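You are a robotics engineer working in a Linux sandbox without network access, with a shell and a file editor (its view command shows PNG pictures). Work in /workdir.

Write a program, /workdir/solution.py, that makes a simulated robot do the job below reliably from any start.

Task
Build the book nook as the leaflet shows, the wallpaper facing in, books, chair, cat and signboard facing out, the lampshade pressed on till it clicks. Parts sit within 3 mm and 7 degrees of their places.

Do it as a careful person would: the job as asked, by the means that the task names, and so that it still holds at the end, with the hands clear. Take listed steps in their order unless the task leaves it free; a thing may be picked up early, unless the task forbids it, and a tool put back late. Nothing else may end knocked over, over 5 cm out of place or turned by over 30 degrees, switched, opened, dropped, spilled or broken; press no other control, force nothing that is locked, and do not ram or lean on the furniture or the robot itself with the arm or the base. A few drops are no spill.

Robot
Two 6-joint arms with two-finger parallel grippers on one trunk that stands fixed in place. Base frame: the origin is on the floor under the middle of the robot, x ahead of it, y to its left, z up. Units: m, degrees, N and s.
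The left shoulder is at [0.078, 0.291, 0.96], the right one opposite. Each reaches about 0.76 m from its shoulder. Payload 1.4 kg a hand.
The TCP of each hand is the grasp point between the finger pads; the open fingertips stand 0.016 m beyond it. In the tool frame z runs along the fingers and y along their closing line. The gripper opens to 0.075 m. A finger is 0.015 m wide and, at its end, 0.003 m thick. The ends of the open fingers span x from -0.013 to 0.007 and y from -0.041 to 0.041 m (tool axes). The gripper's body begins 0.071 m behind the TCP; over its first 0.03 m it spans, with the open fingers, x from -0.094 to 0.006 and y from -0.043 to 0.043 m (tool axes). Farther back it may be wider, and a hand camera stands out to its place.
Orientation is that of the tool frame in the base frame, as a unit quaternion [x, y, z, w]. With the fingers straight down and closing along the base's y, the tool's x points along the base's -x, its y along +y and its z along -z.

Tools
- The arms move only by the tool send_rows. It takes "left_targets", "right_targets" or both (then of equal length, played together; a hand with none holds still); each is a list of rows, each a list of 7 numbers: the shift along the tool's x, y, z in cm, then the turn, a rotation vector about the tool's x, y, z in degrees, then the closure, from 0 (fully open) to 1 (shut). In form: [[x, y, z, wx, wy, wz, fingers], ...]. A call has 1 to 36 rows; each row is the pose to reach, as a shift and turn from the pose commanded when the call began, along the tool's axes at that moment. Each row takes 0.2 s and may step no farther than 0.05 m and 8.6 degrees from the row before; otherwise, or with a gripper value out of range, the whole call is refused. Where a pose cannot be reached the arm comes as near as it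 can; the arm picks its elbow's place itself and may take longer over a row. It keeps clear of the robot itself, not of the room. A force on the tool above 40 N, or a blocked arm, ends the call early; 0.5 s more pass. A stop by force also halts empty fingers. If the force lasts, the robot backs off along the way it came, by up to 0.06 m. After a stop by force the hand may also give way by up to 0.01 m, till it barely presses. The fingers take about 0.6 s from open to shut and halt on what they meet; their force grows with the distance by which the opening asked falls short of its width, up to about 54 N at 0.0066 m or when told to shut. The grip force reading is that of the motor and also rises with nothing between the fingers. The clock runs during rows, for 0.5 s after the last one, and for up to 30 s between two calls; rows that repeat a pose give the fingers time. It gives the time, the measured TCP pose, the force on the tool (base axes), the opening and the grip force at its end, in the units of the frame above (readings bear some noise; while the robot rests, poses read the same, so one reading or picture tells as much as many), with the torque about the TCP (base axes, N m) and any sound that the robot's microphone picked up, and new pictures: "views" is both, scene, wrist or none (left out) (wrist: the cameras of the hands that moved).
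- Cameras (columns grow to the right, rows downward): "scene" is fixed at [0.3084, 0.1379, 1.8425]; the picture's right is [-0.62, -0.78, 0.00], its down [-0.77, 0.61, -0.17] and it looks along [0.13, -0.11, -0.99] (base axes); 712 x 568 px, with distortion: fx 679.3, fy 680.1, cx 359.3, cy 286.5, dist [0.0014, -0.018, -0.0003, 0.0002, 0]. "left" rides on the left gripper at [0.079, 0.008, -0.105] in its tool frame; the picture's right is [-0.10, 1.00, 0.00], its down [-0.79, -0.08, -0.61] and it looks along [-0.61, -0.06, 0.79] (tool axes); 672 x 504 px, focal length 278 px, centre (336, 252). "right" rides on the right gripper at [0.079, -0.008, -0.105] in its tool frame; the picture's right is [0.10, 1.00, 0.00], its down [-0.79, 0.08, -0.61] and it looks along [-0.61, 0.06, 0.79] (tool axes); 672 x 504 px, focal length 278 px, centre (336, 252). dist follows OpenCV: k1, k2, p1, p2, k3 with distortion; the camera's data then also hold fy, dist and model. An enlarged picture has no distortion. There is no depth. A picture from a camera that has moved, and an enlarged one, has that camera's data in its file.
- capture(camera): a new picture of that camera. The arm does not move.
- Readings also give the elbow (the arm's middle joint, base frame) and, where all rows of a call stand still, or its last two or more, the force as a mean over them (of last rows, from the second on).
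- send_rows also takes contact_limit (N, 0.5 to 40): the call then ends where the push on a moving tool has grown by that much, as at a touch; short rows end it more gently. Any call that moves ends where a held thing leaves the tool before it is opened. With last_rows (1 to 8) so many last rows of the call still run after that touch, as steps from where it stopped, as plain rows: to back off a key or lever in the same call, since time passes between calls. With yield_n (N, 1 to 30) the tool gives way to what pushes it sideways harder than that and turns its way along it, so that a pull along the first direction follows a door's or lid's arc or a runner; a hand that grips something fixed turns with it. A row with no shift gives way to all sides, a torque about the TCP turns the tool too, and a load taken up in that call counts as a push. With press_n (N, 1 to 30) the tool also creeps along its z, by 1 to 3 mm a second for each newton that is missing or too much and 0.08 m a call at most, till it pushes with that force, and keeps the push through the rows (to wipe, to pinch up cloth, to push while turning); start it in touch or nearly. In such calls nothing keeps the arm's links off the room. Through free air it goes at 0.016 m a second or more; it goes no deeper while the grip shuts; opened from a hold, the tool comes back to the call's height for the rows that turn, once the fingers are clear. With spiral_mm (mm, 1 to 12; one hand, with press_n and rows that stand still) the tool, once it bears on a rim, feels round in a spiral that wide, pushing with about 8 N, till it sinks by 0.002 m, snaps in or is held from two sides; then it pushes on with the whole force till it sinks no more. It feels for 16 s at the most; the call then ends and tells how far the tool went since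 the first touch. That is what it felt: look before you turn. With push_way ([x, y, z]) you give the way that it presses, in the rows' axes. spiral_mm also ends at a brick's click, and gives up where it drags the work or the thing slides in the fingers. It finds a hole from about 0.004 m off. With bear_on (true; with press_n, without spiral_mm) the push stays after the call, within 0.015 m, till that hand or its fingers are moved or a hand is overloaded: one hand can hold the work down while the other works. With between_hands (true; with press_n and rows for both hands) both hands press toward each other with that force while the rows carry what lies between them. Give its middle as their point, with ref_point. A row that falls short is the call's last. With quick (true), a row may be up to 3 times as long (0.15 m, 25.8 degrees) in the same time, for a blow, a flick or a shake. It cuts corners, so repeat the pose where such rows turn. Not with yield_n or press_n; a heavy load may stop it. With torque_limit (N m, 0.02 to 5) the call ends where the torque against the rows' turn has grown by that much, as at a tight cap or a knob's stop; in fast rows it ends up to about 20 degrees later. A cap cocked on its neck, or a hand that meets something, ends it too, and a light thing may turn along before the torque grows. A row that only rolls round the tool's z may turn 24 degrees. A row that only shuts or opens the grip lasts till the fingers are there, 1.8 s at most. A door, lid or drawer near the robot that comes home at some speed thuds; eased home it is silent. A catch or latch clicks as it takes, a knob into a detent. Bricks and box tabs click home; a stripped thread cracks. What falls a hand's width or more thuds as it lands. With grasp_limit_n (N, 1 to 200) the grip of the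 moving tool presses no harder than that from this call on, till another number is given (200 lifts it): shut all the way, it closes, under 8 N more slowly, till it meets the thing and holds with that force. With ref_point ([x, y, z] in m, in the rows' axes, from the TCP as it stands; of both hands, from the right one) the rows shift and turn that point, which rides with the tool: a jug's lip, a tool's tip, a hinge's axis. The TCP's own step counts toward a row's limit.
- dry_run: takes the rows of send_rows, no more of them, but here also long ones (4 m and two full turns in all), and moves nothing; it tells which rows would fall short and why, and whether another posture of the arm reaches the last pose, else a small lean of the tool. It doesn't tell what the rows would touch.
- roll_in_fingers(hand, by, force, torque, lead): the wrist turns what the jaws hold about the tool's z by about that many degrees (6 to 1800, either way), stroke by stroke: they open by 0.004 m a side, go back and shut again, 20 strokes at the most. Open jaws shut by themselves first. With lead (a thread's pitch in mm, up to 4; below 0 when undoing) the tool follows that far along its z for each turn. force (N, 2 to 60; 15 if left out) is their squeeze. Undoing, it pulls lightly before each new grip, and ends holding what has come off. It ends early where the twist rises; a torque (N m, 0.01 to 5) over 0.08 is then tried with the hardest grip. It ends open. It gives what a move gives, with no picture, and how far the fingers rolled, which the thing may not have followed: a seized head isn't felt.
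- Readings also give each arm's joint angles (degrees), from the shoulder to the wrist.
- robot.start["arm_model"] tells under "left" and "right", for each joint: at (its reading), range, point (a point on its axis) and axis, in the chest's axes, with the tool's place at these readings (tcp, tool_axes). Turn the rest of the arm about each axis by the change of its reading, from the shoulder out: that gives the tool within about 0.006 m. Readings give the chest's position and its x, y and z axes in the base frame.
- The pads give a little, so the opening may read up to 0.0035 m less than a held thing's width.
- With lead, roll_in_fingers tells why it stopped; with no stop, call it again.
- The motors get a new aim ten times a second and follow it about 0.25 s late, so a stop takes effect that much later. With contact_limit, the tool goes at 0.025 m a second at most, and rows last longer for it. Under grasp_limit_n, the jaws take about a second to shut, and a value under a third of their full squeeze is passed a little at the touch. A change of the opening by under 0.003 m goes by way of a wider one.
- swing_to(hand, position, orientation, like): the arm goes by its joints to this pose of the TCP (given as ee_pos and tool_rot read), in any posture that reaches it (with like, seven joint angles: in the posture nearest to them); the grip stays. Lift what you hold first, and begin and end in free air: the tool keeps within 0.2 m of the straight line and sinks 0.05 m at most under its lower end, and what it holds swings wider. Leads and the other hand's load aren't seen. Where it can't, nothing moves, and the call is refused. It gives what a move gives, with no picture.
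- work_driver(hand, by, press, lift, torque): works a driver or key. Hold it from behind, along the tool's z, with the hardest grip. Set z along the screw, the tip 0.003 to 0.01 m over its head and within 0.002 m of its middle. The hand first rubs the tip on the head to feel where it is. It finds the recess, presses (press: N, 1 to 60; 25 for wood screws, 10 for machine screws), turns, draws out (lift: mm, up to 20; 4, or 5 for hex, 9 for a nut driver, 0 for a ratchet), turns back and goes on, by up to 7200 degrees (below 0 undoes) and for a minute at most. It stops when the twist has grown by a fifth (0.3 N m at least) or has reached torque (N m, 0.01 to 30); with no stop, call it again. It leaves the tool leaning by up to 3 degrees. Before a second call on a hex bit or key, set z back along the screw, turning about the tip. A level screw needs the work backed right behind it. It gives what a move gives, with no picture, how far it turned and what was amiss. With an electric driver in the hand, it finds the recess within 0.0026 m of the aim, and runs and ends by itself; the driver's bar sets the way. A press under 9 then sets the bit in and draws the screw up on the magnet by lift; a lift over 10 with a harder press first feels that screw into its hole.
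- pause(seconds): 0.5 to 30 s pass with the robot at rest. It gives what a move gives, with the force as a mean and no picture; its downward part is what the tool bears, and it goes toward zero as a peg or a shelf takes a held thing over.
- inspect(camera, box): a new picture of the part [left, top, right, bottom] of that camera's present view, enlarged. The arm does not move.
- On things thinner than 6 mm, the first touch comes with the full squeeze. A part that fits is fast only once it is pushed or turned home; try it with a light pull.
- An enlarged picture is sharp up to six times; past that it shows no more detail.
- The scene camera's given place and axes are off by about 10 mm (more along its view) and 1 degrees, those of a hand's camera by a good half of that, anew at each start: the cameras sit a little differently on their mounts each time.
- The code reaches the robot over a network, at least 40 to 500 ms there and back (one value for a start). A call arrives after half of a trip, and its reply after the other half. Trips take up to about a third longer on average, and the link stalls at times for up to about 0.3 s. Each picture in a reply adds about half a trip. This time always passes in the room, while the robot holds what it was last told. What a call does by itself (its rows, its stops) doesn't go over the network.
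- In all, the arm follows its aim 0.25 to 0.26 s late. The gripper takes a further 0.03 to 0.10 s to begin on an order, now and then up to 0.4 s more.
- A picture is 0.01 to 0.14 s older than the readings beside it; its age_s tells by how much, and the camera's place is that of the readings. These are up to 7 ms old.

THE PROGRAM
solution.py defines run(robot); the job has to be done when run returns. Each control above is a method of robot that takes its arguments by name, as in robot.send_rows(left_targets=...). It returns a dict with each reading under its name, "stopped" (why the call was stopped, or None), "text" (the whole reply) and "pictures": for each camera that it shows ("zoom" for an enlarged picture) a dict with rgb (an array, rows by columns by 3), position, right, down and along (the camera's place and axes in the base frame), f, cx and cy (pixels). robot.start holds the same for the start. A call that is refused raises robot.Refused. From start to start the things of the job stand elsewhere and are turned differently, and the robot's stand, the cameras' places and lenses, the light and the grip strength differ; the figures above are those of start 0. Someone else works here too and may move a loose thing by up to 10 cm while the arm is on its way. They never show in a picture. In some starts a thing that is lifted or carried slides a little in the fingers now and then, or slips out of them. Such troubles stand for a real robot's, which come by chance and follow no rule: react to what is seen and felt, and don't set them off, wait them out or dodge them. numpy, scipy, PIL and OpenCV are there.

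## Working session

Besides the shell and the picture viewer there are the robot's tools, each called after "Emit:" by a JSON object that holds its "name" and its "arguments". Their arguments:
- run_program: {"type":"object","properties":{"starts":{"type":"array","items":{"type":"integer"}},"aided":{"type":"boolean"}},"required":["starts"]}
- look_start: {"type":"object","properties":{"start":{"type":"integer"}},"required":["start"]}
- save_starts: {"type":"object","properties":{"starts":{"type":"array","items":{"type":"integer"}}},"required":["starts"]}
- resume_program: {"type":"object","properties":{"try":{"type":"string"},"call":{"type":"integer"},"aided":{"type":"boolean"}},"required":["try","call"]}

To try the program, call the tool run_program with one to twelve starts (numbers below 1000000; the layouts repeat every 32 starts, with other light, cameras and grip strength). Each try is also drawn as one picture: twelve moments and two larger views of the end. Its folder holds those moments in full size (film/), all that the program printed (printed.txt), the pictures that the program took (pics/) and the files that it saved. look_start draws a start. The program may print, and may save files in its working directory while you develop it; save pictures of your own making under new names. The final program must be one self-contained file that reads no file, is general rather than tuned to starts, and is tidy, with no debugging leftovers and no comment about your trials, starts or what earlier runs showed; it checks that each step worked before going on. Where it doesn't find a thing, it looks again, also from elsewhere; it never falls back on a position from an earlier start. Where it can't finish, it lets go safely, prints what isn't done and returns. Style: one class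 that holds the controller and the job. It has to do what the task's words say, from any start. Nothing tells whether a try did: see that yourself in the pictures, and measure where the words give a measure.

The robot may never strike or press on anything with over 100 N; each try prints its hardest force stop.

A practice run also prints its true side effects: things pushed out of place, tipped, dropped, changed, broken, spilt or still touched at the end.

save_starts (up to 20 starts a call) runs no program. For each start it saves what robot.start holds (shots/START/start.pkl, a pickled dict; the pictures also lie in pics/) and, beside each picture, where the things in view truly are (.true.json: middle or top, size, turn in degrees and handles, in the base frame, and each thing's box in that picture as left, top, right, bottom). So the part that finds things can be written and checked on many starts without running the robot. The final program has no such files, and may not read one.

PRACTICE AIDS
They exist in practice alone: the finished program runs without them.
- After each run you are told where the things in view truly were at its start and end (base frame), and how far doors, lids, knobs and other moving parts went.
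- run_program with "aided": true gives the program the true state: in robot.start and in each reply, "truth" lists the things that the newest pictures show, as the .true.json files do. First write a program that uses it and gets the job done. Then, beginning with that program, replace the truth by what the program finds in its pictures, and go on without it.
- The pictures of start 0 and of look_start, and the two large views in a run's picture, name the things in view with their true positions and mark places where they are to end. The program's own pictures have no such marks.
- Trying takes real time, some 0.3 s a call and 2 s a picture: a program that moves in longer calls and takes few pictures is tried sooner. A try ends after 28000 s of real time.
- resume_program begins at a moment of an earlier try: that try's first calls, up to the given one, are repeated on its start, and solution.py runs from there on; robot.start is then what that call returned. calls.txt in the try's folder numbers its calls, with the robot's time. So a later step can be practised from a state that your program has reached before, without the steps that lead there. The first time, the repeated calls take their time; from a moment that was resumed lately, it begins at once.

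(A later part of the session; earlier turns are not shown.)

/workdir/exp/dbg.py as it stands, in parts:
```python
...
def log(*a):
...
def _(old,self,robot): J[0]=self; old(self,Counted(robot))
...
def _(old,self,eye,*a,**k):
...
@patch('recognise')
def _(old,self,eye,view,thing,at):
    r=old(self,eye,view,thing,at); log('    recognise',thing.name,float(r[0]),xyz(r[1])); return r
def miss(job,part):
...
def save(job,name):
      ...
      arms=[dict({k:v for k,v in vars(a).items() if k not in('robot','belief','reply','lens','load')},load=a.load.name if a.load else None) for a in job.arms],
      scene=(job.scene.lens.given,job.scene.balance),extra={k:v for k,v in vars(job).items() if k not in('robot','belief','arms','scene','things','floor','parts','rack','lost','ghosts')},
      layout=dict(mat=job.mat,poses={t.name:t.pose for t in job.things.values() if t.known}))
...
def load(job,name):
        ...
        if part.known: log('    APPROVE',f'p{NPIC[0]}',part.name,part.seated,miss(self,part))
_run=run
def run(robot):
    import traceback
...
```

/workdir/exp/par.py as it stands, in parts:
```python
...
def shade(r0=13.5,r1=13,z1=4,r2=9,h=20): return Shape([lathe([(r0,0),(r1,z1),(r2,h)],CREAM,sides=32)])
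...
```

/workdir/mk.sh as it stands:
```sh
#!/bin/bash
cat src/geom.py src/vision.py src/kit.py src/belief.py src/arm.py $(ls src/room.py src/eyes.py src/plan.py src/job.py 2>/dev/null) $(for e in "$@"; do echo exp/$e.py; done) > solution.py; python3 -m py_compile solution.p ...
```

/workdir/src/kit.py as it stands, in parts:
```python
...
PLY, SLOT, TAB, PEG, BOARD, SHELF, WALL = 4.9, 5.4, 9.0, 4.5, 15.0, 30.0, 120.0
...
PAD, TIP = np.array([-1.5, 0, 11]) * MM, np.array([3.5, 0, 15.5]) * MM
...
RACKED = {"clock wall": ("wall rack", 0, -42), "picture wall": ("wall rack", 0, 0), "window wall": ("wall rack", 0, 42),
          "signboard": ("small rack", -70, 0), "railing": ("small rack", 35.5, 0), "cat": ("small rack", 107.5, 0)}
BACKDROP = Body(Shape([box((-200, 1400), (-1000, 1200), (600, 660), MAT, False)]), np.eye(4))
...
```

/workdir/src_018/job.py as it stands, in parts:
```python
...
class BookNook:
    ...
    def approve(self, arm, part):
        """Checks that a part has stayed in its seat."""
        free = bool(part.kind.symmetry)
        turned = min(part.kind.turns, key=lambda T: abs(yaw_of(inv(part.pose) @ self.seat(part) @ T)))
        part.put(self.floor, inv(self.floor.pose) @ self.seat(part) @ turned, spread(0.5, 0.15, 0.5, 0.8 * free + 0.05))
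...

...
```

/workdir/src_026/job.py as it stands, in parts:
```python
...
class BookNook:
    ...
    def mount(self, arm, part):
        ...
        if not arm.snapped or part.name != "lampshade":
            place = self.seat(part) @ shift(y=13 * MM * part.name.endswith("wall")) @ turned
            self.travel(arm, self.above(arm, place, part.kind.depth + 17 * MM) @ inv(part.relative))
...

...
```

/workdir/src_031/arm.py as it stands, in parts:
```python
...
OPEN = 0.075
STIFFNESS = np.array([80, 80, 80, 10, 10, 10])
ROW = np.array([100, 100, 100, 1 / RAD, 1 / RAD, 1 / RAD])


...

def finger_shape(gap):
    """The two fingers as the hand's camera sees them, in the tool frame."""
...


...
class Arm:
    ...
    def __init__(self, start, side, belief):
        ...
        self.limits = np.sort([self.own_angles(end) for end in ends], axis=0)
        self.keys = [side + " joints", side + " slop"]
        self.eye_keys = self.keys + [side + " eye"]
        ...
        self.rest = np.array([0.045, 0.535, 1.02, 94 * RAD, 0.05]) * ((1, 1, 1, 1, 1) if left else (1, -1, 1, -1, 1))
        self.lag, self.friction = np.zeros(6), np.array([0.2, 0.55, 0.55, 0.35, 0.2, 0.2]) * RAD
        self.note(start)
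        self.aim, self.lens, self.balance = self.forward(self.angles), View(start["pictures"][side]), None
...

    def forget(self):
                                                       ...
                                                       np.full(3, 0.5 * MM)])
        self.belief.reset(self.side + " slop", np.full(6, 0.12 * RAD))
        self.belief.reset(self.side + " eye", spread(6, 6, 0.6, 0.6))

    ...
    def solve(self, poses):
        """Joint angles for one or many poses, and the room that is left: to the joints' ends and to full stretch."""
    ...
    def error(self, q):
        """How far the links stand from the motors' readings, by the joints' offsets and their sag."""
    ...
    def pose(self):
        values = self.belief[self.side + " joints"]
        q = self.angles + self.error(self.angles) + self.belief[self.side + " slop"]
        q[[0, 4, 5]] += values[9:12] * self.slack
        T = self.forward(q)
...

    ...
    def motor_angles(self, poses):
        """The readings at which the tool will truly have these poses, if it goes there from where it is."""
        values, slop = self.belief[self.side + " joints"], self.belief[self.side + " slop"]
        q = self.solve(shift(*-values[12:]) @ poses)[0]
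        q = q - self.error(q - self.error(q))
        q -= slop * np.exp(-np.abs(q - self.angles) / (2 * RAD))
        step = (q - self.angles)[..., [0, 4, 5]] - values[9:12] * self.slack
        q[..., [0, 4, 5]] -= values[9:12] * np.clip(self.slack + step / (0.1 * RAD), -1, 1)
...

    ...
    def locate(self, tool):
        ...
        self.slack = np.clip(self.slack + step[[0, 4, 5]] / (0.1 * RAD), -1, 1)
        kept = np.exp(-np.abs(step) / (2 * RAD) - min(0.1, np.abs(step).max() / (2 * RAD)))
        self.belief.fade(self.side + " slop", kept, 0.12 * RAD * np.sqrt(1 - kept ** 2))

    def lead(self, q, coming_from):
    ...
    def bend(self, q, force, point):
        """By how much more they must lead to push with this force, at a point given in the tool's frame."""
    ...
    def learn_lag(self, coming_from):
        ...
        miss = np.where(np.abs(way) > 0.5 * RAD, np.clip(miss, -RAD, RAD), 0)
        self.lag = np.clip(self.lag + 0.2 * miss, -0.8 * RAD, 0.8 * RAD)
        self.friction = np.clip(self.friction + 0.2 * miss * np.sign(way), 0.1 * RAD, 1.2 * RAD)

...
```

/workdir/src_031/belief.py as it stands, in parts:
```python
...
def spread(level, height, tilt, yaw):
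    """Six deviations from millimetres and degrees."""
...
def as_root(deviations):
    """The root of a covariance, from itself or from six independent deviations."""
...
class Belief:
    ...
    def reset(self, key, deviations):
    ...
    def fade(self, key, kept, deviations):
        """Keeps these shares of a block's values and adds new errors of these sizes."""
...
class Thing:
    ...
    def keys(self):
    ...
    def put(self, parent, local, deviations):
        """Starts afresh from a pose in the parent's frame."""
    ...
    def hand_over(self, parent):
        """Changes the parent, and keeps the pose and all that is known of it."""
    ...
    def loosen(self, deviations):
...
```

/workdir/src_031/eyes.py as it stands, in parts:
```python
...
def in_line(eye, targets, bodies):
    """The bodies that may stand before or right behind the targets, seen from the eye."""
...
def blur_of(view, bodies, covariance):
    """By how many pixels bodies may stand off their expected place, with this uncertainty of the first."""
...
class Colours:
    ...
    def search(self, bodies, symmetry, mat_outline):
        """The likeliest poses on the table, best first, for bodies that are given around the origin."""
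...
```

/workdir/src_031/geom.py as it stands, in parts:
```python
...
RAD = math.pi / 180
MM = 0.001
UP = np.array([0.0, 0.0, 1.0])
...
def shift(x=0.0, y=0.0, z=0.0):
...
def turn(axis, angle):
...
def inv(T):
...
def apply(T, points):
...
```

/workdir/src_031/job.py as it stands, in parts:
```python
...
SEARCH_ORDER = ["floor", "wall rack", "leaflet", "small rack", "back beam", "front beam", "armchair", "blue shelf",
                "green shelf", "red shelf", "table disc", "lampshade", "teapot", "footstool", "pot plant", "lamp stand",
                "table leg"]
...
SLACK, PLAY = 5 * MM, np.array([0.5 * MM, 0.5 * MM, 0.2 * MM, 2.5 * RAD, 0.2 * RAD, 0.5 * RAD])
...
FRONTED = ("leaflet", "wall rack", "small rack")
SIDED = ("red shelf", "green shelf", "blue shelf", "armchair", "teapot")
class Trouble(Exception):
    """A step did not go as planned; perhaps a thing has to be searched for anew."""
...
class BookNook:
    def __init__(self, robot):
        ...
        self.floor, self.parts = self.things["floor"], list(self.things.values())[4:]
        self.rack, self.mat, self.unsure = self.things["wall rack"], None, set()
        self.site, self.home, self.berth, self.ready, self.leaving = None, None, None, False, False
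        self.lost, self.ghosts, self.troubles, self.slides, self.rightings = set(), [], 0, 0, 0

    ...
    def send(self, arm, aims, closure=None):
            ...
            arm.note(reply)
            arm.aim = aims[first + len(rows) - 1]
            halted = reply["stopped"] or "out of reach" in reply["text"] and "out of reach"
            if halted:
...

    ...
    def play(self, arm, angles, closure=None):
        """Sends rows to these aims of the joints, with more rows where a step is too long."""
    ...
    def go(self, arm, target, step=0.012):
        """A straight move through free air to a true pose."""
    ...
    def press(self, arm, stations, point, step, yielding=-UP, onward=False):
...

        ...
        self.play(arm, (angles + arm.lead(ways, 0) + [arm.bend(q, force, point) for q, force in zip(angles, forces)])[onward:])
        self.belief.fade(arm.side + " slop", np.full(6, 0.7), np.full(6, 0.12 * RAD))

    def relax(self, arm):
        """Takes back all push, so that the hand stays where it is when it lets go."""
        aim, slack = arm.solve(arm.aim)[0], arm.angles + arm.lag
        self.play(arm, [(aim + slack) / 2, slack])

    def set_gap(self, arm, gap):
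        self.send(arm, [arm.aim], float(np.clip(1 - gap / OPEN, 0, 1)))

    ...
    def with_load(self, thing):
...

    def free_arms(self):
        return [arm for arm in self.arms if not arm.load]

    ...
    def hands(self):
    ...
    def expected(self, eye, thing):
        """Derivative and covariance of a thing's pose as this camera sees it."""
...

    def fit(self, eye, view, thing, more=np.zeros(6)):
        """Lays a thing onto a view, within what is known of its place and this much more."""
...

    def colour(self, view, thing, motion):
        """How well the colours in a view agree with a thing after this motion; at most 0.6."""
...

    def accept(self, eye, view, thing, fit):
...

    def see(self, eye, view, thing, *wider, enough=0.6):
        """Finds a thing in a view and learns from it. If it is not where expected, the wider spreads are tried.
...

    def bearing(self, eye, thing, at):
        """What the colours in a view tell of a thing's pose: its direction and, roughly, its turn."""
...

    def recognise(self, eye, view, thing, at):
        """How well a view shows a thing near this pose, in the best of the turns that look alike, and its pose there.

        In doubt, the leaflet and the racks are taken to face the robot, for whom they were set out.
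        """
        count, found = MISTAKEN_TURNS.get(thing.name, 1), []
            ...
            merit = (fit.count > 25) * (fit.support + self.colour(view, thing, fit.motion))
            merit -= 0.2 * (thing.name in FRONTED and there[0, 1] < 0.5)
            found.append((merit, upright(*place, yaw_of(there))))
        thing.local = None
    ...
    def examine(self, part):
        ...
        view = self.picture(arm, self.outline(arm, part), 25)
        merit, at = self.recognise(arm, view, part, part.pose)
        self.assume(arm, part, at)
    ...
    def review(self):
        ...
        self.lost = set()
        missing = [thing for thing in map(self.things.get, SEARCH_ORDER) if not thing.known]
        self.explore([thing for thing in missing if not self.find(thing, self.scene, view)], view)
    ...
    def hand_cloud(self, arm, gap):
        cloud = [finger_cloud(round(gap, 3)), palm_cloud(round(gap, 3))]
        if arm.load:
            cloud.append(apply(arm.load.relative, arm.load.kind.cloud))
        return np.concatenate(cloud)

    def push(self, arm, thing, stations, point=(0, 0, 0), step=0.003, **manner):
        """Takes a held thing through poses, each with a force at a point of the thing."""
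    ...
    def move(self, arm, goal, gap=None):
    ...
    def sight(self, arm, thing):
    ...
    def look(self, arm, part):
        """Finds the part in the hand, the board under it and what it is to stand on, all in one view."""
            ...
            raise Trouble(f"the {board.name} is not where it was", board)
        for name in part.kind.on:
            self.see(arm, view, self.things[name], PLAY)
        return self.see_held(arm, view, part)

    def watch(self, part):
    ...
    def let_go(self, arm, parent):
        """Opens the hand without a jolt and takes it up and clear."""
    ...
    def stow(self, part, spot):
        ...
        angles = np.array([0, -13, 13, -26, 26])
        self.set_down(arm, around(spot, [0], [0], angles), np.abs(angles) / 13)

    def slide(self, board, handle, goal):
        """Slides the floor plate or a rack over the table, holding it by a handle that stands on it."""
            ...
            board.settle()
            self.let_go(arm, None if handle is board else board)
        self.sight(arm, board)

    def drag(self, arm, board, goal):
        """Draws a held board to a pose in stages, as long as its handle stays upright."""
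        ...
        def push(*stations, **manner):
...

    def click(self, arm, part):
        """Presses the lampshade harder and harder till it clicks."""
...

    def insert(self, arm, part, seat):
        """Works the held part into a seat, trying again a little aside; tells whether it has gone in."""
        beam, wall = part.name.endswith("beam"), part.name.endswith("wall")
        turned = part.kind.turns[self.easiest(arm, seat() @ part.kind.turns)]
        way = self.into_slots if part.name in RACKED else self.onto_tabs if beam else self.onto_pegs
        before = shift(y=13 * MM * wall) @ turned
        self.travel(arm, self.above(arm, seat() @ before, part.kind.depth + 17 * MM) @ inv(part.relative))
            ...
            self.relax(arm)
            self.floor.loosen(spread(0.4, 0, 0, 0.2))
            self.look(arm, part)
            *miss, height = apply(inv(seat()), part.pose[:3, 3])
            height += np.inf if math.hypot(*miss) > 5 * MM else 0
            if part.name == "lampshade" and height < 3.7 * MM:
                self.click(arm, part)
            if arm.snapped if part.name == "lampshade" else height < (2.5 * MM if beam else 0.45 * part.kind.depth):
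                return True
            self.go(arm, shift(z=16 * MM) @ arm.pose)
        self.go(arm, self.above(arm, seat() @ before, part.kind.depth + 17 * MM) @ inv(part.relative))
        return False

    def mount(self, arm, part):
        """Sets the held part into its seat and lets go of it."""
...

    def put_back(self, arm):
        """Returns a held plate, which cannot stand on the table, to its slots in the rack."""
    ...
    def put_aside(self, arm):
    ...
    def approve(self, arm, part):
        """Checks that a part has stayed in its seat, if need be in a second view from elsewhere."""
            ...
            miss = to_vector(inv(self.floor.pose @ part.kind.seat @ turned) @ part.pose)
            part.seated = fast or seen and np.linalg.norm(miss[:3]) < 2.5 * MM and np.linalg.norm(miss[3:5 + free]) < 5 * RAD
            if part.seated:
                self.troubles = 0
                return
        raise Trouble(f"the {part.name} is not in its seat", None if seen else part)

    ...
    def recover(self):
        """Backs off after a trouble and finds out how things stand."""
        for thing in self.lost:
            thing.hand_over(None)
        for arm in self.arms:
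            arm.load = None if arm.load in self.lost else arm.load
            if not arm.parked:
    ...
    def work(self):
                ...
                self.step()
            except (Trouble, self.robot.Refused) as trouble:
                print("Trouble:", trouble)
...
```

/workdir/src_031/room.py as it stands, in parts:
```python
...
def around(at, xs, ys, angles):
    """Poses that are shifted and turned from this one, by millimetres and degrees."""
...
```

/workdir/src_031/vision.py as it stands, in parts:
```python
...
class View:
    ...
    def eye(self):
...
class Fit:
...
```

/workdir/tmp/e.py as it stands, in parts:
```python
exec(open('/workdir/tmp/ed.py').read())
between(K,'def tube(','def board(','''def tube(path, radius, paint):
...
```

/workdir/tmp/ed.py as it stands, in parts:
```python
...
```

```bash
cd /workdir; cat src/kit.py; nproc; free -g; df -h /workdir | tail -1
```

```text
# ---------------------------------------------------------------- the kit, in mm; the front of a part is its -y

TABLE_Z = 0.74
PLY, SLOT, TAB, PEG, BOARD, SHELF, WALL = 4.9, 5.4, 9.0, 4.5, 15.0, 30.0, 120.0
MAT, OAK, BIRCH, CHAR, CUT = (125, 150, 120), (210, 155, 87), (215, 175, 118), (38, 30, 22), (85, 65, 50)
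BRASS, WALNUT, OCHRE, BLACK = (115, 95, 25), (82, 60, 43), (160, 115, 42), (30, 30, 30)
FLOOR_PEGS = [(-56, 43), (-20, 43), (56, 42), (10, 14), (30, 14), (-28, -8), (20, -28)]


def peg(x, y, z, paint=(190, 150, 100)):
    return lathe([(2.5, z), (2.5, z + 2.4), (1.9, z + 3.8), (0.8, z + PEG)], paint, (x, y), 12)


def coat(ground, axis, side, *areas, rest=None):
    """Paint with convex areas of other colours on the faces that look to this side of an axis."""
    def paint(points, normals):
        colour = np.tile(np.array(ground, float), (len(points), 1))
        flat = np.delete(points, axis, axis=1)
        for line, shade in areas:
            way, to = np.diff(line, axis=0), flat[:, None] - line[:-1]
            colour[(way[:, 0] * to[..., 1] >= way[:, 1] * to[..., 0]).all(1)] = shade
        away = normals[:, axis] * side < 0.5
        colour[away] = ground if rest is None else rest(normals[away])
        return colour
    return paint


def plywood(ground=(150, 115, 70), *areas):
    return coat(ground, 1, -1, *areas, rest=lambda n: np.where(n[:, 1:2] > 0.5, (150, 115, 70), CUT))


def plate(outline, paint):
    return Solid([(x, y, z) for x, z in outline for y in (-PLY / 2, PLY / 2)], paint)


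def mirrored(outline):
    return [(side * x, z) for x, z in outline for side in (-1, 1)]


def tab(x, width, z=0.0, length=-TAB):
    end = z + length
    half = [(width / 2, z), (width / 2, end - math.copysign(1.3, length)), (width / 2 - 1.3, end)]
    return plate(np.array(mirrored(half)) + (x, 0), plywood())


def rounded(width, low, high, radius):
    corners = ((1, high - radius), (-1, high - radius), (-1, low + radius), (1, low + radius))
    line = [(side * (width / 2 - radius) + radius * math.cos(a), z + radius * math.sin(a))
            for k, (side, z) in enumerate(corners) for a in (k + np.arange(5) / 4) * math.pi / 2]
    return np.array(line + line[:1])


def cushion(xs, ys, zs, radius=3.1):
    a = np.radians([0, 30, 60, 90])
    ways = np.array([(math.cos(u) * math.cos(v), math.sin(u) * math.cos(v), math.sin(v)) for u in a for v in a])
    return Solid(np.concatenate([(x, y, z) + radius * (ways - 1) * (i, j, k) for x, i in zip(xs, (-1, 1))
                                 for y, j in zip(ys, (-1, 1)) for z, k in zip(zs, (-1, 1))]), OCHRE)


def tube(path, radius, paint):
    """A bent rod through these (x, z) points."""
    t, points = np.radians(range(0, 360, 30)), np.insert(np.array(path, float), 1, 0, axis=1)
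    rings = [radius * (np.outer(np.cos(t), np.cross(unit(way), (0, 1, 0))) + np.outer(np.sin(t), (0, 1, 0)))
             for way in np.diff(points, axis=0)]
    return [Solid(np.r_[a + ring, b + ring], paint) for a, b, ring in zip(points, points[1:], rings)]


def board(length, width, colour, areas=(), pegs=()):
    """A floor plate or rack: a dark cut edge over a paler base."""
    xs, ys = (-length / 2, length / 2), (-width / 2, width / 2)
    top = box(xs, ys, (-10, 0), coat(colour, 2, 1, *areas, rest=lambda n: CHAR))
    solids = [top, box(xs, ys, (-BOARD, -10), UNKNOWN, False)] + [peg(x, y, 0) for x, y in pegs]
    return Shape(solids, *([marks([line for line, _ in areas], 2, 0, 1)] if areas else []))


def floor_shape():
    red = (187, 76, 61)
    rug = [(ellipse(7, -10, 46 - inset, 36 - inset), colour) for inset, colour in
           ((0, red), (4.1, (245, 220, 160)), (5.8, red), (9.5, (85, 105, 105)), (12.4, red))]
    slots = [(x, 60, 20.9, SLOT) for x in (-40, 40)] + [(x, y, SLOT, 20.9) for x in (-75, 75) for y in (-35, 35)]
    slots += [(-50, -46, 16.9, SLOT), (20, -60, 12.9, SLOT), (56, -60, 12.9, SLOT)]
    return board(170, 140, OAK, rug + [(rectangle(*slot), CHAR) for slot in slots], FLOOR_PEGS)


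def shelf_shape(colour, pegs):
    books = rectangle(0, 17.05, 51, 19.9)
    case = box((-28, 28), (-9.95, 9.95), (0, SHELF), coat(colour, 1, -1, (books, UNKNOWN)))
    return Shape([case] + [peg(x, 0, SHELF) for x in pegs], marks([books], 1, -9.95, -1))


def turned(colour, *profiles, top=None, sides=24):
    return Shape([lathe(profile, colour, sides=sides) for profile in profiles] + ([top] if top else []))


def chair_shape():
    return Shape([box((-18.1, 18.1), (-15, 15), (0, 5.5), (60, 42, 30)), cushion((-17, 17), (8.2, 16.1), (5.5, 42)),
                  cushion((-12.1, 12.1), (-16, 9.2), (5.5, 16)), cushion((-19.1, -12.1), (-15, 12.3), (5.5, 25.2)),
                  cushion((12.1, 19.1), (-15, 12.3), (5.5, 25.2))])


def plant_shape():
    return Shape([lathe([(6.75, 0), (8.4, 11.2), (7.5, 11.9)], (105, 60, 38)),
                  lathe([(6, 12), (8.3, 15.6), (8.3, 19.1), (7.2, 21.2), (3.5, 24.3)], (80, 120, 60), sides=16)])


def teapot_shape():
    china = (185, 186, 175)
    belly = lathe([(6.8, 0), (8.45, 5), (8.3, 9.3), (7.45, 10.8), (4.85, 13.5), (0.3, 17)], china)
    return Shape([belly] + tube([(-7, 4.4), (-11.2, 5), (-11.2, 11), (-6, 11.65)], 1, china)
                 + tube([(7, 6.4), (10.25, 7.5), (12.3, 12.2)], 1.2, china))


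def wall_shape(width, tabs, paper, frame, inner, top_tabs=(-45, 45)):
    areas = [(rectangle(0, 17, width + 2, 36), (65, 45, 25)), frame, inner]
    solids = [plate(rectangle(0, 60, width, 120), plywood(paper, *areas))]
    solids += [tab(x, 20) for x in (-tabs, tabs)] + [tab(x, 14, 120, 8) for x in top_tabs]
    return Shape(solids, marks([[(-width / 2, 35), (width / 2, 35)], frame[0], inner[0]], 1, -PLY / 2, -1))


def sign_shape():
    ink, lines = (38, 32, 42), [rounded(96 - 2 * inset, inset, 26 - inset, 4.2 - inset / 2) for inset in (1.45, 2.5)]
    face = plate(rounded(96, 0, 26, 4.2), plywood(ink, (lines[0], (130, 110, 70)), (lines[1], ink)))
    return Shape([face, tab(0, 30)], marks(lines, 1, -PLY / 2, -1))


def railing_shape():
    paint = plywood((125, 102, 65))
    bars = [(0, 2.6, 56, 5.2), (0, 23.6, 56, 5)] + [(x, 13.15, 5, 15.9) for x in (-13, 0, 13)]
    bars += [(x, 13.15, 4.5, 15.9) for x in (-25.75, 25.75)]
    return Shape([plate(rectangle(*bar), paint) for bar in bars] + [tab(x, 12) for x in (-18, 18)])


def cat_shape():
    belly = np.maximum(ellipse(0, 8, 5.1, 9), (-9, 0))
    paint = plywood((150, 92, 35), (belly, (150, 138, 112)))
    body = mirrored([(11.9, 0), (13.5, 8.2), (12.9, 13.9), (10.5, 20), (6.2, 24.5)])
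    head = mirrored([(6.2, 24.5), (8.3, 27), (8.9, 29.8), (8.2, 35.9), (3.2, 37.3)])
    ears = [[(8.2 * side, 35.9), (8 * side, 41.9), (3.2 * side, 37.3)] for side in (-1, 1)]
    return Shape([plate(outline, paint) for outline in [body, head] + ears] + [tab(0, 16)],
                 marks([belly[np.r_[-10:0, 1:43]]], 1, -PLY / 2, -1))


def beam_shape():
    slots = [rectangle(x, 0, 5.5, 15.2) for x in (-75, 75)] + [rectangle(0, 0, 31, 5.5)]
    paint = coat((125, 90, 70), 2, 1, *[(slot, UNKNOWN) for slot in slots], rest=lambda n: (60, 42, 32))
    return Shape([box((-85, 85), (-12, 12), (0, 8.8), paint)], marks(slots, 2, 8.8, 1))


def leaflet_shape():
    card = [(x, y + back, z) for x in (-210, 210) for y, z in ((0, 0), (148.5, 257.2)) for back in (0, 2)]
    prop = [(x, y, z) for x in (-208, 208) for y, z in ((5, 0), (175, 0), (150, 250))]
    return Shape([Solid(card, (215, 215, 195)), Solid(prop, UNKNOWN, False)])


PAD, TIP = np.array([-1.5, 0, 11]) * MM, np.array([3.5, 0, 15.5]) * MM
FINGER_END = np.array([[6.5, 0, 16], [-6, 0, 16]]) * MM
LEANS = (-22.5, -15, -7.5, 0, 7.5, 15, 22.5, 30, 37.5, 43, 47, 50, 53)
DETOUR = 7.0
ALONG, ACROSS, AROUND = (0, 180), (90, 270), range(0, 360, 15)
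LIFT = (np.eye(4), shift(z=28 * MM))


def slanted(side, across, height, slant, swing=0.0):
    """A plate off its seat toward one side and leaning that way, with the ends of its tabs at this place."""
    return (shift(0, side * across * MM, (height - TAB) * MM) @ turn(2, swing * RAD) @ turn(0, -side * slant * RAD)
            @ shift(z=TAB * MM))


def grips(point, width, headings=AROUND, skews=(0,), pad=PAD, extra=0.0, lowest=1.5):
    """Ways to take a part at a point where it is this wide. A skewed hand turns the part as it shuts."""
    return [SimpleNamespace(point=np.array(point) * MM, width=width * MM, heading=heading, skew=skew, pad=pad,
                            cost=extra, lowest=min(lowest, point[2]) * MM) for heading in headings for skew in skews]


def peg_grips():
    pairs = [(np.array(a), np.array(b)) for a, b in itertools.combinations(FLOOR_PEGS, 2) if 30 < math.dist(a, b) < 55]
    return [grip for a, b in pairs for grip in grips((*(a + b) / 2, 0), math.dist(a, b) + 5,
            math.atan2(*(b - a)[::-1]) / RAD + np.array(ACROSS), pad=TIP, extra=np.linalg.norm(a + b) / 80)]


class Kind:
    """A thing of the kit: its shape, the hand's poses to hold it, and its seat (x, y, z, turn) on the floor plate.

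    Symmetry is how many of its turns look the same, 0 for a round part. Depth is how far it sinks into its seat.
    Holds of one family leave the part in the hand in the same way.
    """

    def __init__(self, name, shape, ways=(), seat=(0, 0, 0, 0), on=(), symmetry=1, depth=PEG):
        self.name, self.shape, self.on, self.symmetry, self.depth = name, shape, on, symmetry, depth * MM
        self.seat = upright(*np.array(seat[:3]) * MM, seat[3] * RAD)
        self.turns = np.array([turn(2, a * RAD) for a in range(0, 360, 360 // symmetry if symmetry else 15)])
        self.cloud, self.outward = shape_cloud(shape), 1 if name.endswith("wall") else -1
        self.way_in = LIFT + ((slanted(self.outward, 4, 9, 8.5),) if depth == TAB else ())
        self.grips, holds, families, spans, costs = [], [], [], [], []
        for grip, lean in itertools.product(ways, LEANS):
            hold = tool_pose(grip.point, (grip.heading + grip.skew) * RAD, lean * RAD) @ shift(*-grip.pad)
            hold[2, 3] += max(0, grip.lowest - apply(hold, FINGER_END)[:, 2].min())
            self.grips.append(grip)
            holds.append(hold)
            costs.append(grip.cost + ((lean - 12) / 25) ** 2)
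            families.append((*grip.point, grip.width, lean, grip.heading % (360 / symmetry) if symmetry else 0))
            x, y, z = apply(inv(hold), self.cloud).T
            between = (x < 10 * MM) & (x > 0.9 * np.minimum(z, 0) - 24 * MM)
            spans.append(round(2 * np.abs(y[between]).max(), 3) if grip.skew else grip.width)
        self.holds, self.spans, self.costs = np.array(holds), np.array(spans), np.array(costs)
        self.skews = np.array([abs(grip.skew) / 8 for grip in self.grips])
        self.square = self.skews == 0
        self.coarse = self.square & np.array([grip.heading % 30 != 15 for grip in self.grips], bool)
        self.families = np.unique(np.array(families), axis=0, return_inverse=True)[1].ravel() if ways else None

    def by_family(self, costs):
        """The least of the holds' costs in each family, along the last axis."""
        order = np.argsort(self.families, kind="stable")
        return np.minimum.reduceat(costs[..., order], np.flatnonzero(np.diff(self.families[order], prepend=-1)), -1)


def kit():
    """The leaflet, the two racks, the floor plate and then the parts in the leaflet's order."""
    skews = (0, -13, 13, -26, 26)
    shelf = grips((0, 0, 21), 20, ALONG, skews) + grips((0, 0, 21), 56, ACROSS, skews, extra=0.3)
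    chair = grips((0, 0, 17), 38.2, ACROSS, skews) + grips((0, 0, 12), 32, ALONG, skews, extra=1)
    wall = [grip for x in (0, -25, 25) for grip in grips((x, 0, 107), PLY, ALONG, extra=abs(x) / 50)]
    lamp = turned(BRASS, [(9.8, 0), (9.8, 5.4), (4.45, 9)], [(4.45, 9), (4.45, 29.7)],
                  [(4.45, 29.7), (5.95, 34), (5.95, 47.5), (4.45, 52)], [(4.45, 52), (4.45, 62)],
                  top=peg(0, 0, 62, BRASS))
    shade = turned((205, 185, 135), [(13.7, 0), (13.3, 5), (9.2, 19.1)], sides=32)
    stool = turned((52, 98, 90), [(9.1, 0), (10.5, 12), (8, 15)])
    leg = turned(WALNUT, [(9.9, 0), (9.9, 5.6), (4.45, 9.1)], [(4.45, 9.1), (4.45, 11.3)],
                 [(4.45, 11.3), (6.5, 13.7), (6.5, 24)], top=peg(0, 0, 24))
    disc = turned((195, 155, 100), [(16.2, 0), (17, 8.6)], top=peg(0, 0, 8.6), sides=32)
    window = wall_shape(144, 40, (125, 115, 85), (rectangle(33, 77, 46, 62), (40, 30, 22)),
                        (rectangle(33, 77, 40.4, 56.4), (80, 100, 115)), ())
    picture = wall_shape(125, 35, (35, 70, 45), (rectangle(-6.5, 78.8, 40, 42.5), (130, 85, 30)),
                         (rectangle(-6.5, 78.8, 34.6, 37.1), (130, 120, 95)))
    clock = wall_shape(125, 35, (115, 48, 36), (ellipse(0, 82, 16, 16), (45, 35, 25)),
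                       (ellipse(0, 82, 13.6, 13.6), (170, 170, 145)))
    beam, side_walls = (beam_shape(), grips((0, 0, 7), 24, ALONG, lowest=3.2)), ("picture wall", "clock wall")
    teapot = grips((0, 0, 9), 16.9, [heading for heading in AROUND if not 50 < heading % 180 < 130])
    return [
        Kind("leaflet", leaflet_shape()),
        Kind("wall rack", board(160, 120, BIRCH)),
        Kind("small rack", board(260, 50, BIRCH)),
        Kind("floor", floor_shape(), peg_grips()),
        Kind("red shelf", shelf_shape((130, 52, 45), (-18, 18)), shelf, (-38, 43, 0, 0)),
        Kind("green shelf", shelf_shape((52, 92, 56), (-18, 18)), shelf, (-38, 43, SHELF, 0), ["red shelf"]),
        Kind("blue shelf", shelf_shape((48, 66, 102), (0,)), shelf, (-38, 43, 2 * SHELF, 0), ["green shelf"]),
        Kind("pot plant", plant_shape(), grips((0, 0, 13), 17), (-38, 43, 3 * SHELF, 0), ["blue shelf"], 0),
        Kind("lamp stand", lamp, grips((0, 0, 40), 11.9), (56, 42, 0, 0), symmetry=0),
        Kind("lampshade", shade, grips((0, 0, 6), 27), (56, 42, 62, 0), ["lamp stand"], 0),
        Kind("armchair", chair_shape(), chair, (20, 14, 0, 0)),
        Kind("footstool", stool, grips((0, 0, 11), 21), (20, -28, 0, 0), symmetry=0),
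        Kind("table leg", leg, grips((0, 0, 19), 13), (-28, -8, 0, 0), symmetry=0),
        Kind("table disc", disc, grips((0, 0, 7), 34), (-28, -8, 24, 0), ["table leg"], 0),
        Kind("teapot", teapot_shape(), teapot, (-28, -8, 32.6, 0), ["table disc"]),
        Kind("railing", railing_shape(), grips((0, 0, 18), PLY, ALONG), (38, -60, 0, 0), depth=TAB),
        Kind("cat", cat_shape(), grips((0, 0, 24), PLY, ALONG), (-50, -46, 0, 0), depth=TAB),
        Kind("window wall", window, wall, (0, 60, 0, 0), depth=TAB),
        Kind("picture wall", picture, wall, (-75, 0, 0, 90), depth=TAB),
        Kind("clock wall", clock, wall + grips((0, 0, 107), PLY, ALONG, skews[1:], extra=2 * DETOUR), (75, 0, 0, -90), depth=TAB),
        Kind("back beam", *beam, (0, 45, 120, 0), side_walls, 2, 8),
        Kind("front beam", *beam, (0, -45, 120, 0), side_walls, 2, 8),
        Kind("signboard", sign_shape(), grips((0, 0, 16), PLY, ALONG), (0, -45, 128.8, 0), ["front beam"], depth=TAB),
    ]


RACKED = {"clock wall": ("wall rack", 0, -42), "picture wall": ("wall rack", 0, 0), "window wall": ("wall rack", 0, 42),
          "signboard": ("small rack", -70, 0), "railing": ("small rack", 35.5, 0), "cat": ("small rack", 107.5, 0)}
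BACKDROP = Body(Shape([box((-200, 1400), (-1000, 1200), (600, 660), MAT, False)]), np.eye(4))
ROBOT_STAND = Body(Shape([box((-100, 175), (-430, 430), (700, 850), UNKNOWN, False)]
                         + [lathe([(102, 850), (102, 1250)], UNKNOWN, (60, y), 12, False) for y in (-300, 300)]), np.eye(4))
2
               total        used        free      shared  buff/cache   available
Mem:               3           0           3           0           0           3
Swap:              0           0           0
/dev/vda        252G  3.2G   79G   4% /
```

```bash
cd /workdir; cat > tmp/e1.py <<'EOF'
exec(open('/workdir/tmp/ed.py').read())
# --- arm belief
sub(A,'''STIFFNESS = np.array([80, 80, 80, 10, 10, 10])
''','''STIFFNESS = np.array([80, 80, 80, 10, 10, 10])
SLOP, DRIFT = np.array([0.1, 0.04, 0.04, 0.04, 0.1, 0.1]) * RAD, np.full(6, 0.16 * RAD)
''')
sub(A,'''self.keys = [side + " joints", side + " slop"]''','''self.keys = [side + " joints", side + " drift", side + " slop"]''')
sub(A,'''        self.lag, self.friction = np.zeros(6), np.array([0.2, 0.55, 0.55, 0.35, 0.2, 0.2]) * RAD
''','''        self.lag, self.friction = np.array([(0, -0.12, -0.13, 0.06, 0, 0), (0.29, 0.85, 0.55, 0.47, 0.47, 0.37)]) * RAD
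''')
sub(A,'''        self.belief.reset(self.side + " slop", np.full(6, 0.12 * RAD))
''','''        self.belief.reset(self.side + " drift", DRIFT)
        self.belief.reset(self.side + " slop", SLOP)
''')
sub(A,'''        q = self.angles + self.error(self.angles) + self.belief[self.side + " slop"]
''','''        q = self.angles + self.error(self.angles) + self.belief[self.side + " drift"] + self.belief[self.side + " slop"]
''')
sub(A,'''        values, slop = self.belief[self.side + " joints"], self.belief[self.side + " slop"]
        q = self.solve(shift(*-values[12:]) @ poses)[0]
        q = q - self.error(q - self.error(q))
        q -= slop * np.exp(-np.abs(q - self.angles) / (2 * RAD))
''','''        values, drift, slop = (self.belief[key] for key in self.keys)
        q = self.solve(shift(*-values[12:]) @ poses)[0]
        q = q - self.error(q - self.error(q))
        drift_kept, slop_kept = lasting(q - self.angles)
        q -= drift * drift_kept + slop * slop_kept
''')
sub(A,'''        kept = np.exp(-np.abs(step) / (2 * RAD) - min(0.1, np.abs(step).max() / (2 * RAD)))
        self.belief.fade(self.side + " slop", kept, 0.12 * RAD * np.sqrt(1 - kept ** 2))
''','''        for key, kept, size in zip(self.keys[1:], lasting(step), (DRIFT, SLOP)):
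            self.belief.fade(key, kept, size * np.sqrt(1 - kept ** 2))
''')
sub(A,'''def finger_shape(gap):''','''def lasting(steps):
    """The shares of two errors of the joints that outlast these steps: one goes with the posture, one with any move."""
    most = np.abs(steps).max(-1, keepdims=True) * np.ones(6)
    return np.exp(-(most / (25 * RAD)) ** 2), np.exp(-np.abs(steps) / (2 * RAD) - np.minimum(0.1, most / (2 * RAD)))


def finger_shape(gap):''')
sub(A,'''self.lag + 0.2 * miss,''','''self.lag + 0.04 * miss,''')
sub(A,'''self.friction + 0.2 * miss''','''self.friction + 0.04 * miss''')
sub(J,'''np.full(6, 0.7), np.full(6, 0.12 * RAD))''','''np.full(6, 0.7), np.full(6, 0.06 * RAD))''')
# --- relax
between(J,'    def relax(self, arm):','    def set_gap','''    def relax(self, arm):
        """Takes back all push but a little downward, so that the hand stays where it is when it lets go."""
        aim, slack = arm.solve(arm.aim)[0], arm.angles + arm.lag + arm.bend(arm.angles, -0.8 * UP, TIP)
        self.play(arm, [(aim + slack) / 2, slack])

''')
# --- seeing
sub(J,'''    def free_arms(self):''','''    def wobbly(self, board):
        """The walls on a board that can lean in their slots: all but those that a beam ties together."""
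        tied = [name for part in self.parts if part.seated for name in part.kind.on]
        return [part for part in self.with_load(board)[1:] if part.name.endswith("wall") and part.name not in tied]

    def free_arms(self):''')
between(J,'    def fit(self, eye','    def colour(','''    def fit(self, eye, view, thing, more=np.zeros(6), apart=()):
        """Lays a thing and its load onto a view, within what is known of its place and this much more."""
        view.pose, group = eye.camera, [one for one in self.with_load(thing) if one not in apart]
        prior = self.expected(eye, thing)[1] + as_root(more) @ as_root(more).T
        bodies = [one.body for one in group]
        fit = Fit(view, bodies, prior, in_line(view.eye, bodies, self.bodies(group) + self.hands()) + [BACKDROP])
        return fit.search(int(np.clip(3 * blur_of(view, bodies, prior), 6, 90)))

''')
between(J,'    def see(self, eye','    def bearing(','''    def match(self, eye, view, thing, wider, enough, apart=()):
        """Finds a thing in a view and learns from it. If it is not where expected, the wider spreads are tried."""
        best, used = self.fit(eye, view, thing, apart=apart), np.zeros(6)
        for more in wider:
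            if best.support < 0.8:
                fit = self.fit(eye, view, thing, more, apart)
                if fit.support > best.support + 0.08:
                    best, used = fit, more
        plain = best.support >= enough - 0.15 * (thing is self.floor and best.count > 300)
        if best.count < 25 or not plain and best.support + self.colour(view, thing, best.motion) < max(enough, 0.6) + 0.2:
            return False
        thing.loosen(used)
        self.accept(eye, view, thing, best)
        return True

    def see(self, eye, view, thing, *wider, enough=0.6):
        """Finds a thing with all that stands on it; walls that may lean in their slots are found on their own."""
        walls = self.wobbly(thing)
        found = thing is self.floor and walls and self.match(eye, view, thing, wider, enough, walls)
        for wall in walls:
            self.match(eye, view, wall, [PLAY], 0.75)
        return found or self.match(eye, view, thing, wider, enough)

''')
sub(J,'''        for name in part.kind.on:
            self.see(arm, view, self.things[name], PLAY)
''','''        for name in part.kind.on:
            if not name.endswith("wall"):
                self.see(arm, view, self.things[name], PLAY)
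''')
sub(J,'''    def recognise(self, eye, view, thing, at):
        """How well a view shows a thing near this pose, in the best of the turns that look alike, and its pose there.

        In doubt, the leaflet and the racks are taken to face the robot, for whom they were set out.
''','''    def recognise(self, eye, view, thing, at, trust=0.0):
        """How well a view shows a thing near this pose, in the best of the turns that look alike, and its pose there.

        Trust favours the given turn. In doubt, the leaflet and the racks face the robot, for whom they were set out.
''')
sub(J,'''            merit -= 0.2 * (thing.name in FRONTED and there[0, 1] < 0.5)
''','''            merit += trust * (k == 0) - 0.2 * (thing.name in FRONTED and there[0, 1] < 0.5)
''')
sub(J,'''self.recognise(arm, view, part, part.pose)''','''self.recognise(arm, view, part, part.pose, 0.06)''')
sub(J,'''map(self.things.get, SEARCH_ORDER) if not thing.known]''','''map(self.things.get, SEARCH_ORDER) if thing.local is None]''')
sub('exp/dbg.py','''def _(old,self,eye,view,thing,at):
    r=old(self,eye,view,thing,at)''','''def _(old,self,eye,view,thing,*a):
    r=old(self,eye,view,thing,*a)''')
EOF
python3 tmp/e1.py; grep -n "snapped" src/*.py; for r in 028 029 030 031; do for d in runs/${r}_start*; do echo $d; awk '/> mount lampshade/{f=1} f&&/> let_go/{g=1} g&&/lampshade/{print} /APPROVE.*lampshade/{f=0;g=0}' $d/log.txt | cut -c1-170; done; done
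```

```text
src/arm.py:55:        self.pressing, self.adrift, self.snapped = None, False, False
src/arm.py:155:        self.snapped |= any(sound in reply["text"].partition("heard")[2] for sound in ("snap", "click"))
src/job.py:718:        arm.load, arm.held_gap, arm.snapped, thing.seated, thing.mishaps[:] = thing, min(arm.gap, grip.width), False, False, 0
src/job.py:890:            if not arm.snapped:
src/job.py:914:            if arm.snapped if part.name == "lampshade" else height < (2.5 * MM if beam else 0.45 * part.kind.depth):
src/job.py:922:        if not (arm.snapped and part.name == "lampshade" or self.insert(arm, part, lambda: self.seat(part))):
src/job.py:960:        free, fast = bool(part.kind.symmetry), arm.snapped and part.name == "lampshade"
src/job.py:1022:                keep_on = arm.load is part and self.ready and (part.name in RACKED or self.troubles % 3 or arm.snapped)
runs/028_start42
runs/029_start42
runs/030_start42
runs/031_start65
      fit p105 r lampshade 0.98 n95 d [ 0.4  0.3 -0.7 -0.4  0.5  0. ] sd [0.5 0.5 0.3 0.5 0.5 0.1] 0.0s
    APPROVE p105 lampshade True [-0.   -0.22 -0.07 -0.36 -0.33 -0.  ]
runs/031_start66
      fit p105 r lampshade 0.16 n89 d [ 1.5 -0.4  0.4 -0.5  0.5  0. ] sd [0.5 0.5 0.3 0.5 0.5 0.1] 0.0s
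      fit p105 r lampshade 0.21 n88 d [ 0.8 -1.1  0.8 -9.7 -4.6  0. ] sd [3.  3.  3.  5.  5.  0.1] 0.0s
    APPROVE p105 lampshade True [ 0.   -0.01  0.   -0.   -0.   -0.  ]
runs/031_start69
      fit p121 r lampshade 0.99 n93 d [ 1.1  0.2 -1.4  0.1  0.5  0. ] sd [0.5 0.5 0.3 0.5 0.5 0.1] 0.0s
    APPROVE p121 lampshade True [ 0.39  0.22 -0.1  -0.4  -0.01 -0.  ]
runs/031_start74
      fit p110 r lampshade 0.99 n96 d [ 0.7  0.4 -0.8 -0.1  0.6  0. ] sd [0.5 0.5 0.3 0.5 0.5 0.1] 0.0s
    APPROVE p110 lampshade True [-0.17 -0.03 -0.05 -0.37 -0.37  0.  ]
```

```bash
cd /workdir; cat > tmp/e2.py <<'EOF'
exec(open('/workdir/tmp/ed.py').read())
sub(A,'''        self.pressing, self.adrift, self.snapped = None, False, False
''','''        self.pressing, self.adrift = None, False
''')
sub(A,'''        self.snapped |= any(sound in reply["text"].partition("heard")[2] for sound in ("snap", "click"))
''','')
sub(J,'''        self.rack, self.mat, self.unsure = self.things["wall rack"], None, set()
''','''        self.rack, self.shade, self.mat, self.unsure = self.things["wall rack"], self.things["lampshade"], None, set()
        self.clicked, self.setbacks = False, (Trouble, robot.Refused, ValueError)
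''')
sub(J,'''            arm.aim = aims[first + len(rows) - 1]
''','''            arm.aim, heard = aims[first + len(rows) - 1], reply["text"].partition("heard")[2]
            self.clicked |= arm.load is self.shade and ("snap" in heard or "click" in heard)
''')
sub(J,'''        arm.load, arm.held_gap, arm.snapped, thing.seated, thing.mishaps[:] = thing, min(arm.gap, grip.width), False, False, 0
''','''        arm.load, arm.held_gap, thing.seated = thing, min(arm.gap, grip.width), False
''')
sub(J,'''        self.set_down(arm, around(spot, [0], [0], angles), np.abs(angles) / 13)
''','''        self.set_down(arm, around(spot, [0], [0], angles), np.abs(angles) / 13)
        part.mishaps[:] = 0
''')
sub(J,'''            self.let_go(arm, None if handle is board else board)
        self.sight(arm, board)
''','''            self.let_go(arm, None if handle is board else board)
        handle.mishaps[:] = 0
        self.sight(arm, board)
''')
between(J,'    def click(self, arm, part):','    def insert(','''    def click(self, arm):
        """Presses the lampshade harder and harder till it clicks, and tells whether it has."""
        seat = self.shade.pose
        if not self.clicked:
            for force in (8, 12, 16, 20):
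                self.push(arm, self.shade, [(seat, force)])
                if self.clicked:
                    break
            self.relax(arm)
        return self.clicked

''')
between(J,'''            self.floor.loosen(spread(0.4, 0, 0, 0.2))
''','''            self.go(arm, shift(z=16 * MM) @ arm.pose)
''','''            self.floor.loosen(spread(0.4, 0, 0, 0.2))
            for wall in self.wobbly(self.floor):
                wall.put(self.floor, wall.kind.seat @ turn(0, -wall.leaning / (WALL * MM)), PLAY)
            self.look(arm, part)
            *miss, height = apply(inv(seat()), part.pose[:3, 3])
            if math.hypot(*miss) < 5 * MM and height < low and (part is not self.shade or self.click(arm)):
                return True
''')
sub(J,'''        beam, wall = part.name.endswith("beam"), part.name.endswith("wall")
''','''        beam = part.name.endswith("beam")
        low = 2.5 * MM if beam else 3.7 * MM if part is self.shade else 0.45 * part.kind.depth
''')
sub(J,'''shift(y=13 * MM * wall) @ turned''','''shift(y=13 * MM * part.name.endswith("wall")) @ turned''')
between(J,'    def mount(self, arm, part):','    def put_back(','''    def stands(self, part):
        """Whether a part can stand on the table by itself: no plate can, nor the shade once the lamp hangs on it."""
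        return part.name not in RACKED and not (part is self.shade and self.clicked)

    def mount(self, arm, part):
        """Sets the held part into its seat and lets go of it. If it will not go in, it is put down to be taken anew."""
        if not self.insert(arm, part, lambda: self.seat(part)):
            if self.stands(part):
                self.unsure |= {part.name} & set(SIDED)
                self.put_aside(arm)
            raise Trouble(f"the {part.name} does not go into its seat")
        self.let_go(arm, self.floor)
        self.approve(arm, part)

''')
sub(J,'''        if arm.load:
            self.set_down(arm, *self.spots(arm.load))
''','''        if arm.load:
            spots, costs = self.spots(arm.load)
            lamp = arm.load.kind.seat[2, 3] if arm.load is self.shade and self.clicked else 0
            self.set_down(arm, shift(z=lamp) @ spots, costs)
''')
sub(J,'''        free, fast = bool(part.kind.symmetry), arm.snapped and part.name == "lampshade"
''','''        free = bool(part.kind.symmetry)
''')
sub(J,'''            part.seated = fast or seen and np.linalg.norm(miss[:3]) < 2.5 * MM and np.linalg.norm(miss[3:5 + free]) < 5 * RAD
            if part.seated:
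                self.troubles = 0
                return
''','''            part.seated = seen and np.linalg.norm(miss[:3]) < 2.5 * MM and np.linalg.norm(miss[3:5 + free]) < 5 * RAD
            if part.seated:
                for wall in [self.things[name] for name in part.kind.on if name.endswith("wall")]:
                    wall.put(self.floor, wall.kind.seat, spread(0.2, 0.1, 0.1, 0.1))
                self.troubles = 0
                return
''')
sub(J,'''(part.name in RACKED or self.troubles % 3 or arm.snapped)''','''(self.troubles % 3 or not self.stands(part))''')
sub(J,'''except (Trouble, self.robot.Refused) as trouble:''','''except self.setbacks as trouble:''',0)
sub(J,'''        for thing in self.lost:
            thing.hand_over(None)
''','''        for thing in self.lost:
            if thing.known:
                thing.hand_over(None)
''')
sub('exp/dbg.py',"'floor','parts','rack','lost','ghosts')","'floor','parts','rack','shade','setbacks','lost','ghosts')")
sub('exp/dbg.py','''_run=run
''','''_print=print
def print(*a):
    import traceback
    if isinstance(a[-1],Exception) and not isinstance(a[-1],Trouble): log('Traceback',traceback.format_exc()[-900:]); log('END exc')
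    _print(*a)
_run=run
''')
EOF
python3 tmp/e2.py; ./mk.sh dbg; grep -n "snapped" src/*.py tmp/dry.py tmp/stress.py; cat tmp/dry.py | head -120
```

```text
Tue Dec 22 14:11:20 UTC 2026
tmp/dry.py:10:        arm.aim=aims[-1]; arm.angles=arm.solve(arm.aim)[0]; arm.snapped=arm.load is not None and arm.load.name=='lampshade' and abs(arm.load.pose[2,3]-.817)<.002; s.robot.t+=.2*len(aims)+.7
# kinematic dry run of the plan with perfect sight
exec(open('/workdir/tmp/new.py').read())
class Kin:
    class Refused(Exception): pass
    def __init__(s,n): s.start=pickle.load(open(f'/workdir/shots/{n if os.path.exists(f"/workdir/shots/{n}") else 0}/start.pkl','rb')); s.t=0
Arm.bend=lambda *a:np.zeros(6); Arm.learn_lag=lambda *a:None
class Dry(BookNook):
    def send(s,arm,aims,closure=None):
        arm.closure=arm.closure if closure is None else closure
        arm.aim=aims[-1]; arm.angles=arm.solve(arm.aim)[0]; arm.snapped=arm.load is not None and arm.load.name=='lampshade' and abs(arm.load.pose[2,3]-.817)<.002; s.robot.t+=.2*len(aims)+.7
        arm.gap=max(OPEN*(1-arm.closure),getattr(arm,'width',0) if arm.closure==1 else 0)
    def picture(s,*a,**k): s.pics+=1
    def outline(s,*a): pass
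    def see(s,*a,**k): return True
    def take(s,arm,thing,k):
        g=thing.kind.grips[k]; arm.width=g.width; c=s.hold_costs(thing,thing.pose,s.bodies([thing]))[s.arms.index(arm),k]
        s.line.append(f'{thing.name[:8]} {arm.side[0]} l{LEANS[k%len(LEANS)]:.0f} c{c:.1f}'+(f' sk{g.skew}' if g.skew else '')); super().take(arm,thing,k)
    def square_up(s,arm,thing,grip):
        g=SimpleNamespace(**dict(vars(grip),skew=0)); super().square_up(arm,thing,g)
    def drag(s,arm,board,goal): s.push(arm,board,[(goal,1)],step=.006)
    def mount(s,arm,part):
        at=s.seat(part)@part.kind.turns; at=at[s.easiest(arm,at)]; tool=at@inv(part.relative)
        s.line[-1]+=f'+{reach_costs(arm,at[None],inv(part.relative),part.kind.way_in)[0]:.1f}+{room_costs(arm,tool[None],np.array([arm.gap+.008]),s.bodies([part]))[0][0]:.1f}'; super().mount(arm,part)
    def set_down(s,arm,spots,c): s.line[-1]+=f' STOW{spots[0,:2,3]}'; super().set_down(arm,spots,c)
    def slide(s,b,h,goal): a=b.pose; super().slide(b,h,goal); s.line[-1]+=f' SLIDE{a[:2,3]}{yaw_of(a)/RAD:.0f}>{goal[:2,3]}{yaw_of(goal)/RAD:.0f} '
if os.environ.get('FAST'): Dry.way=lambda s,arm,goal,gap: goal[None]
def layout(n):
    L=layout0(n); P=L['poses']
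    if abs(yaw_of(P['small rack'])/RAD+90)>90: P['small rack']=P['small rack']@turn(2,math.pi)
    if P['leaflet'][1,3]<-.3: P['leaflet']=upright(.76,-.03,TABLE_Z,-90*RAD)
    return L
def layout0(n):
    fs=sorted(glob.glob(f'/workdir/runs/*_start{n}/end.pkl'))
    for f in fs[::-1]:
        L=pickle.load(open(f,'rb'))['layout']
        if len(L['poses'])==23 and 'get_to_know ok' in open(f[:-7]+'log.txt').read(): return L
    L=pickle.load(open(f'/workdir/tmp/lay{n}.pkl','rb')); return L
def setup(n,L):
    job=Dry(Kin(n)); job.pics=0; job.line=[]; job.mat=L['mat']
    for name,T in L['poses'].items():
        if name in RACKED: r,x,y=RACKED[name]; job.things[name].put(job.things[r],shift(x*MM,y*MM),spread(1,1,1,1))
        else: job.things[name].put(None,upright(*T[:2,3],TABLE_Z-job.things[name].shape.low[2],yaw_of(T)),spread(1,1,1,1))
    for arm in job.arms: arm.friction*=0; job.send(arm,[poses_of(arm.rest)])
    return job
def dry(n,L):
    job=setup(n,L); t0=time.time()
    try:
        for _ in range(60):
            if all(p.seated for p in job.parts): break
            job.step()
        r='ok'
    except Trouble as e: r='FAIL '+str(e)
    return job,f'{n} {r} sim {job.robot.t:.0f}s pics {job.pics} cpu {time.time()-t0:.0f}s'
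if __name__=='__main__':
    for n in map(int,sys.argv[1:]):
        job,r=dry(n,layout(n)); print(r,'\n   ',' | '.join(l for l in job.line if os.environ.get('ALL') or any(w in l for w in('SLIDE','STOW','window','picture','clock','bea','front'))),flush=True)
```

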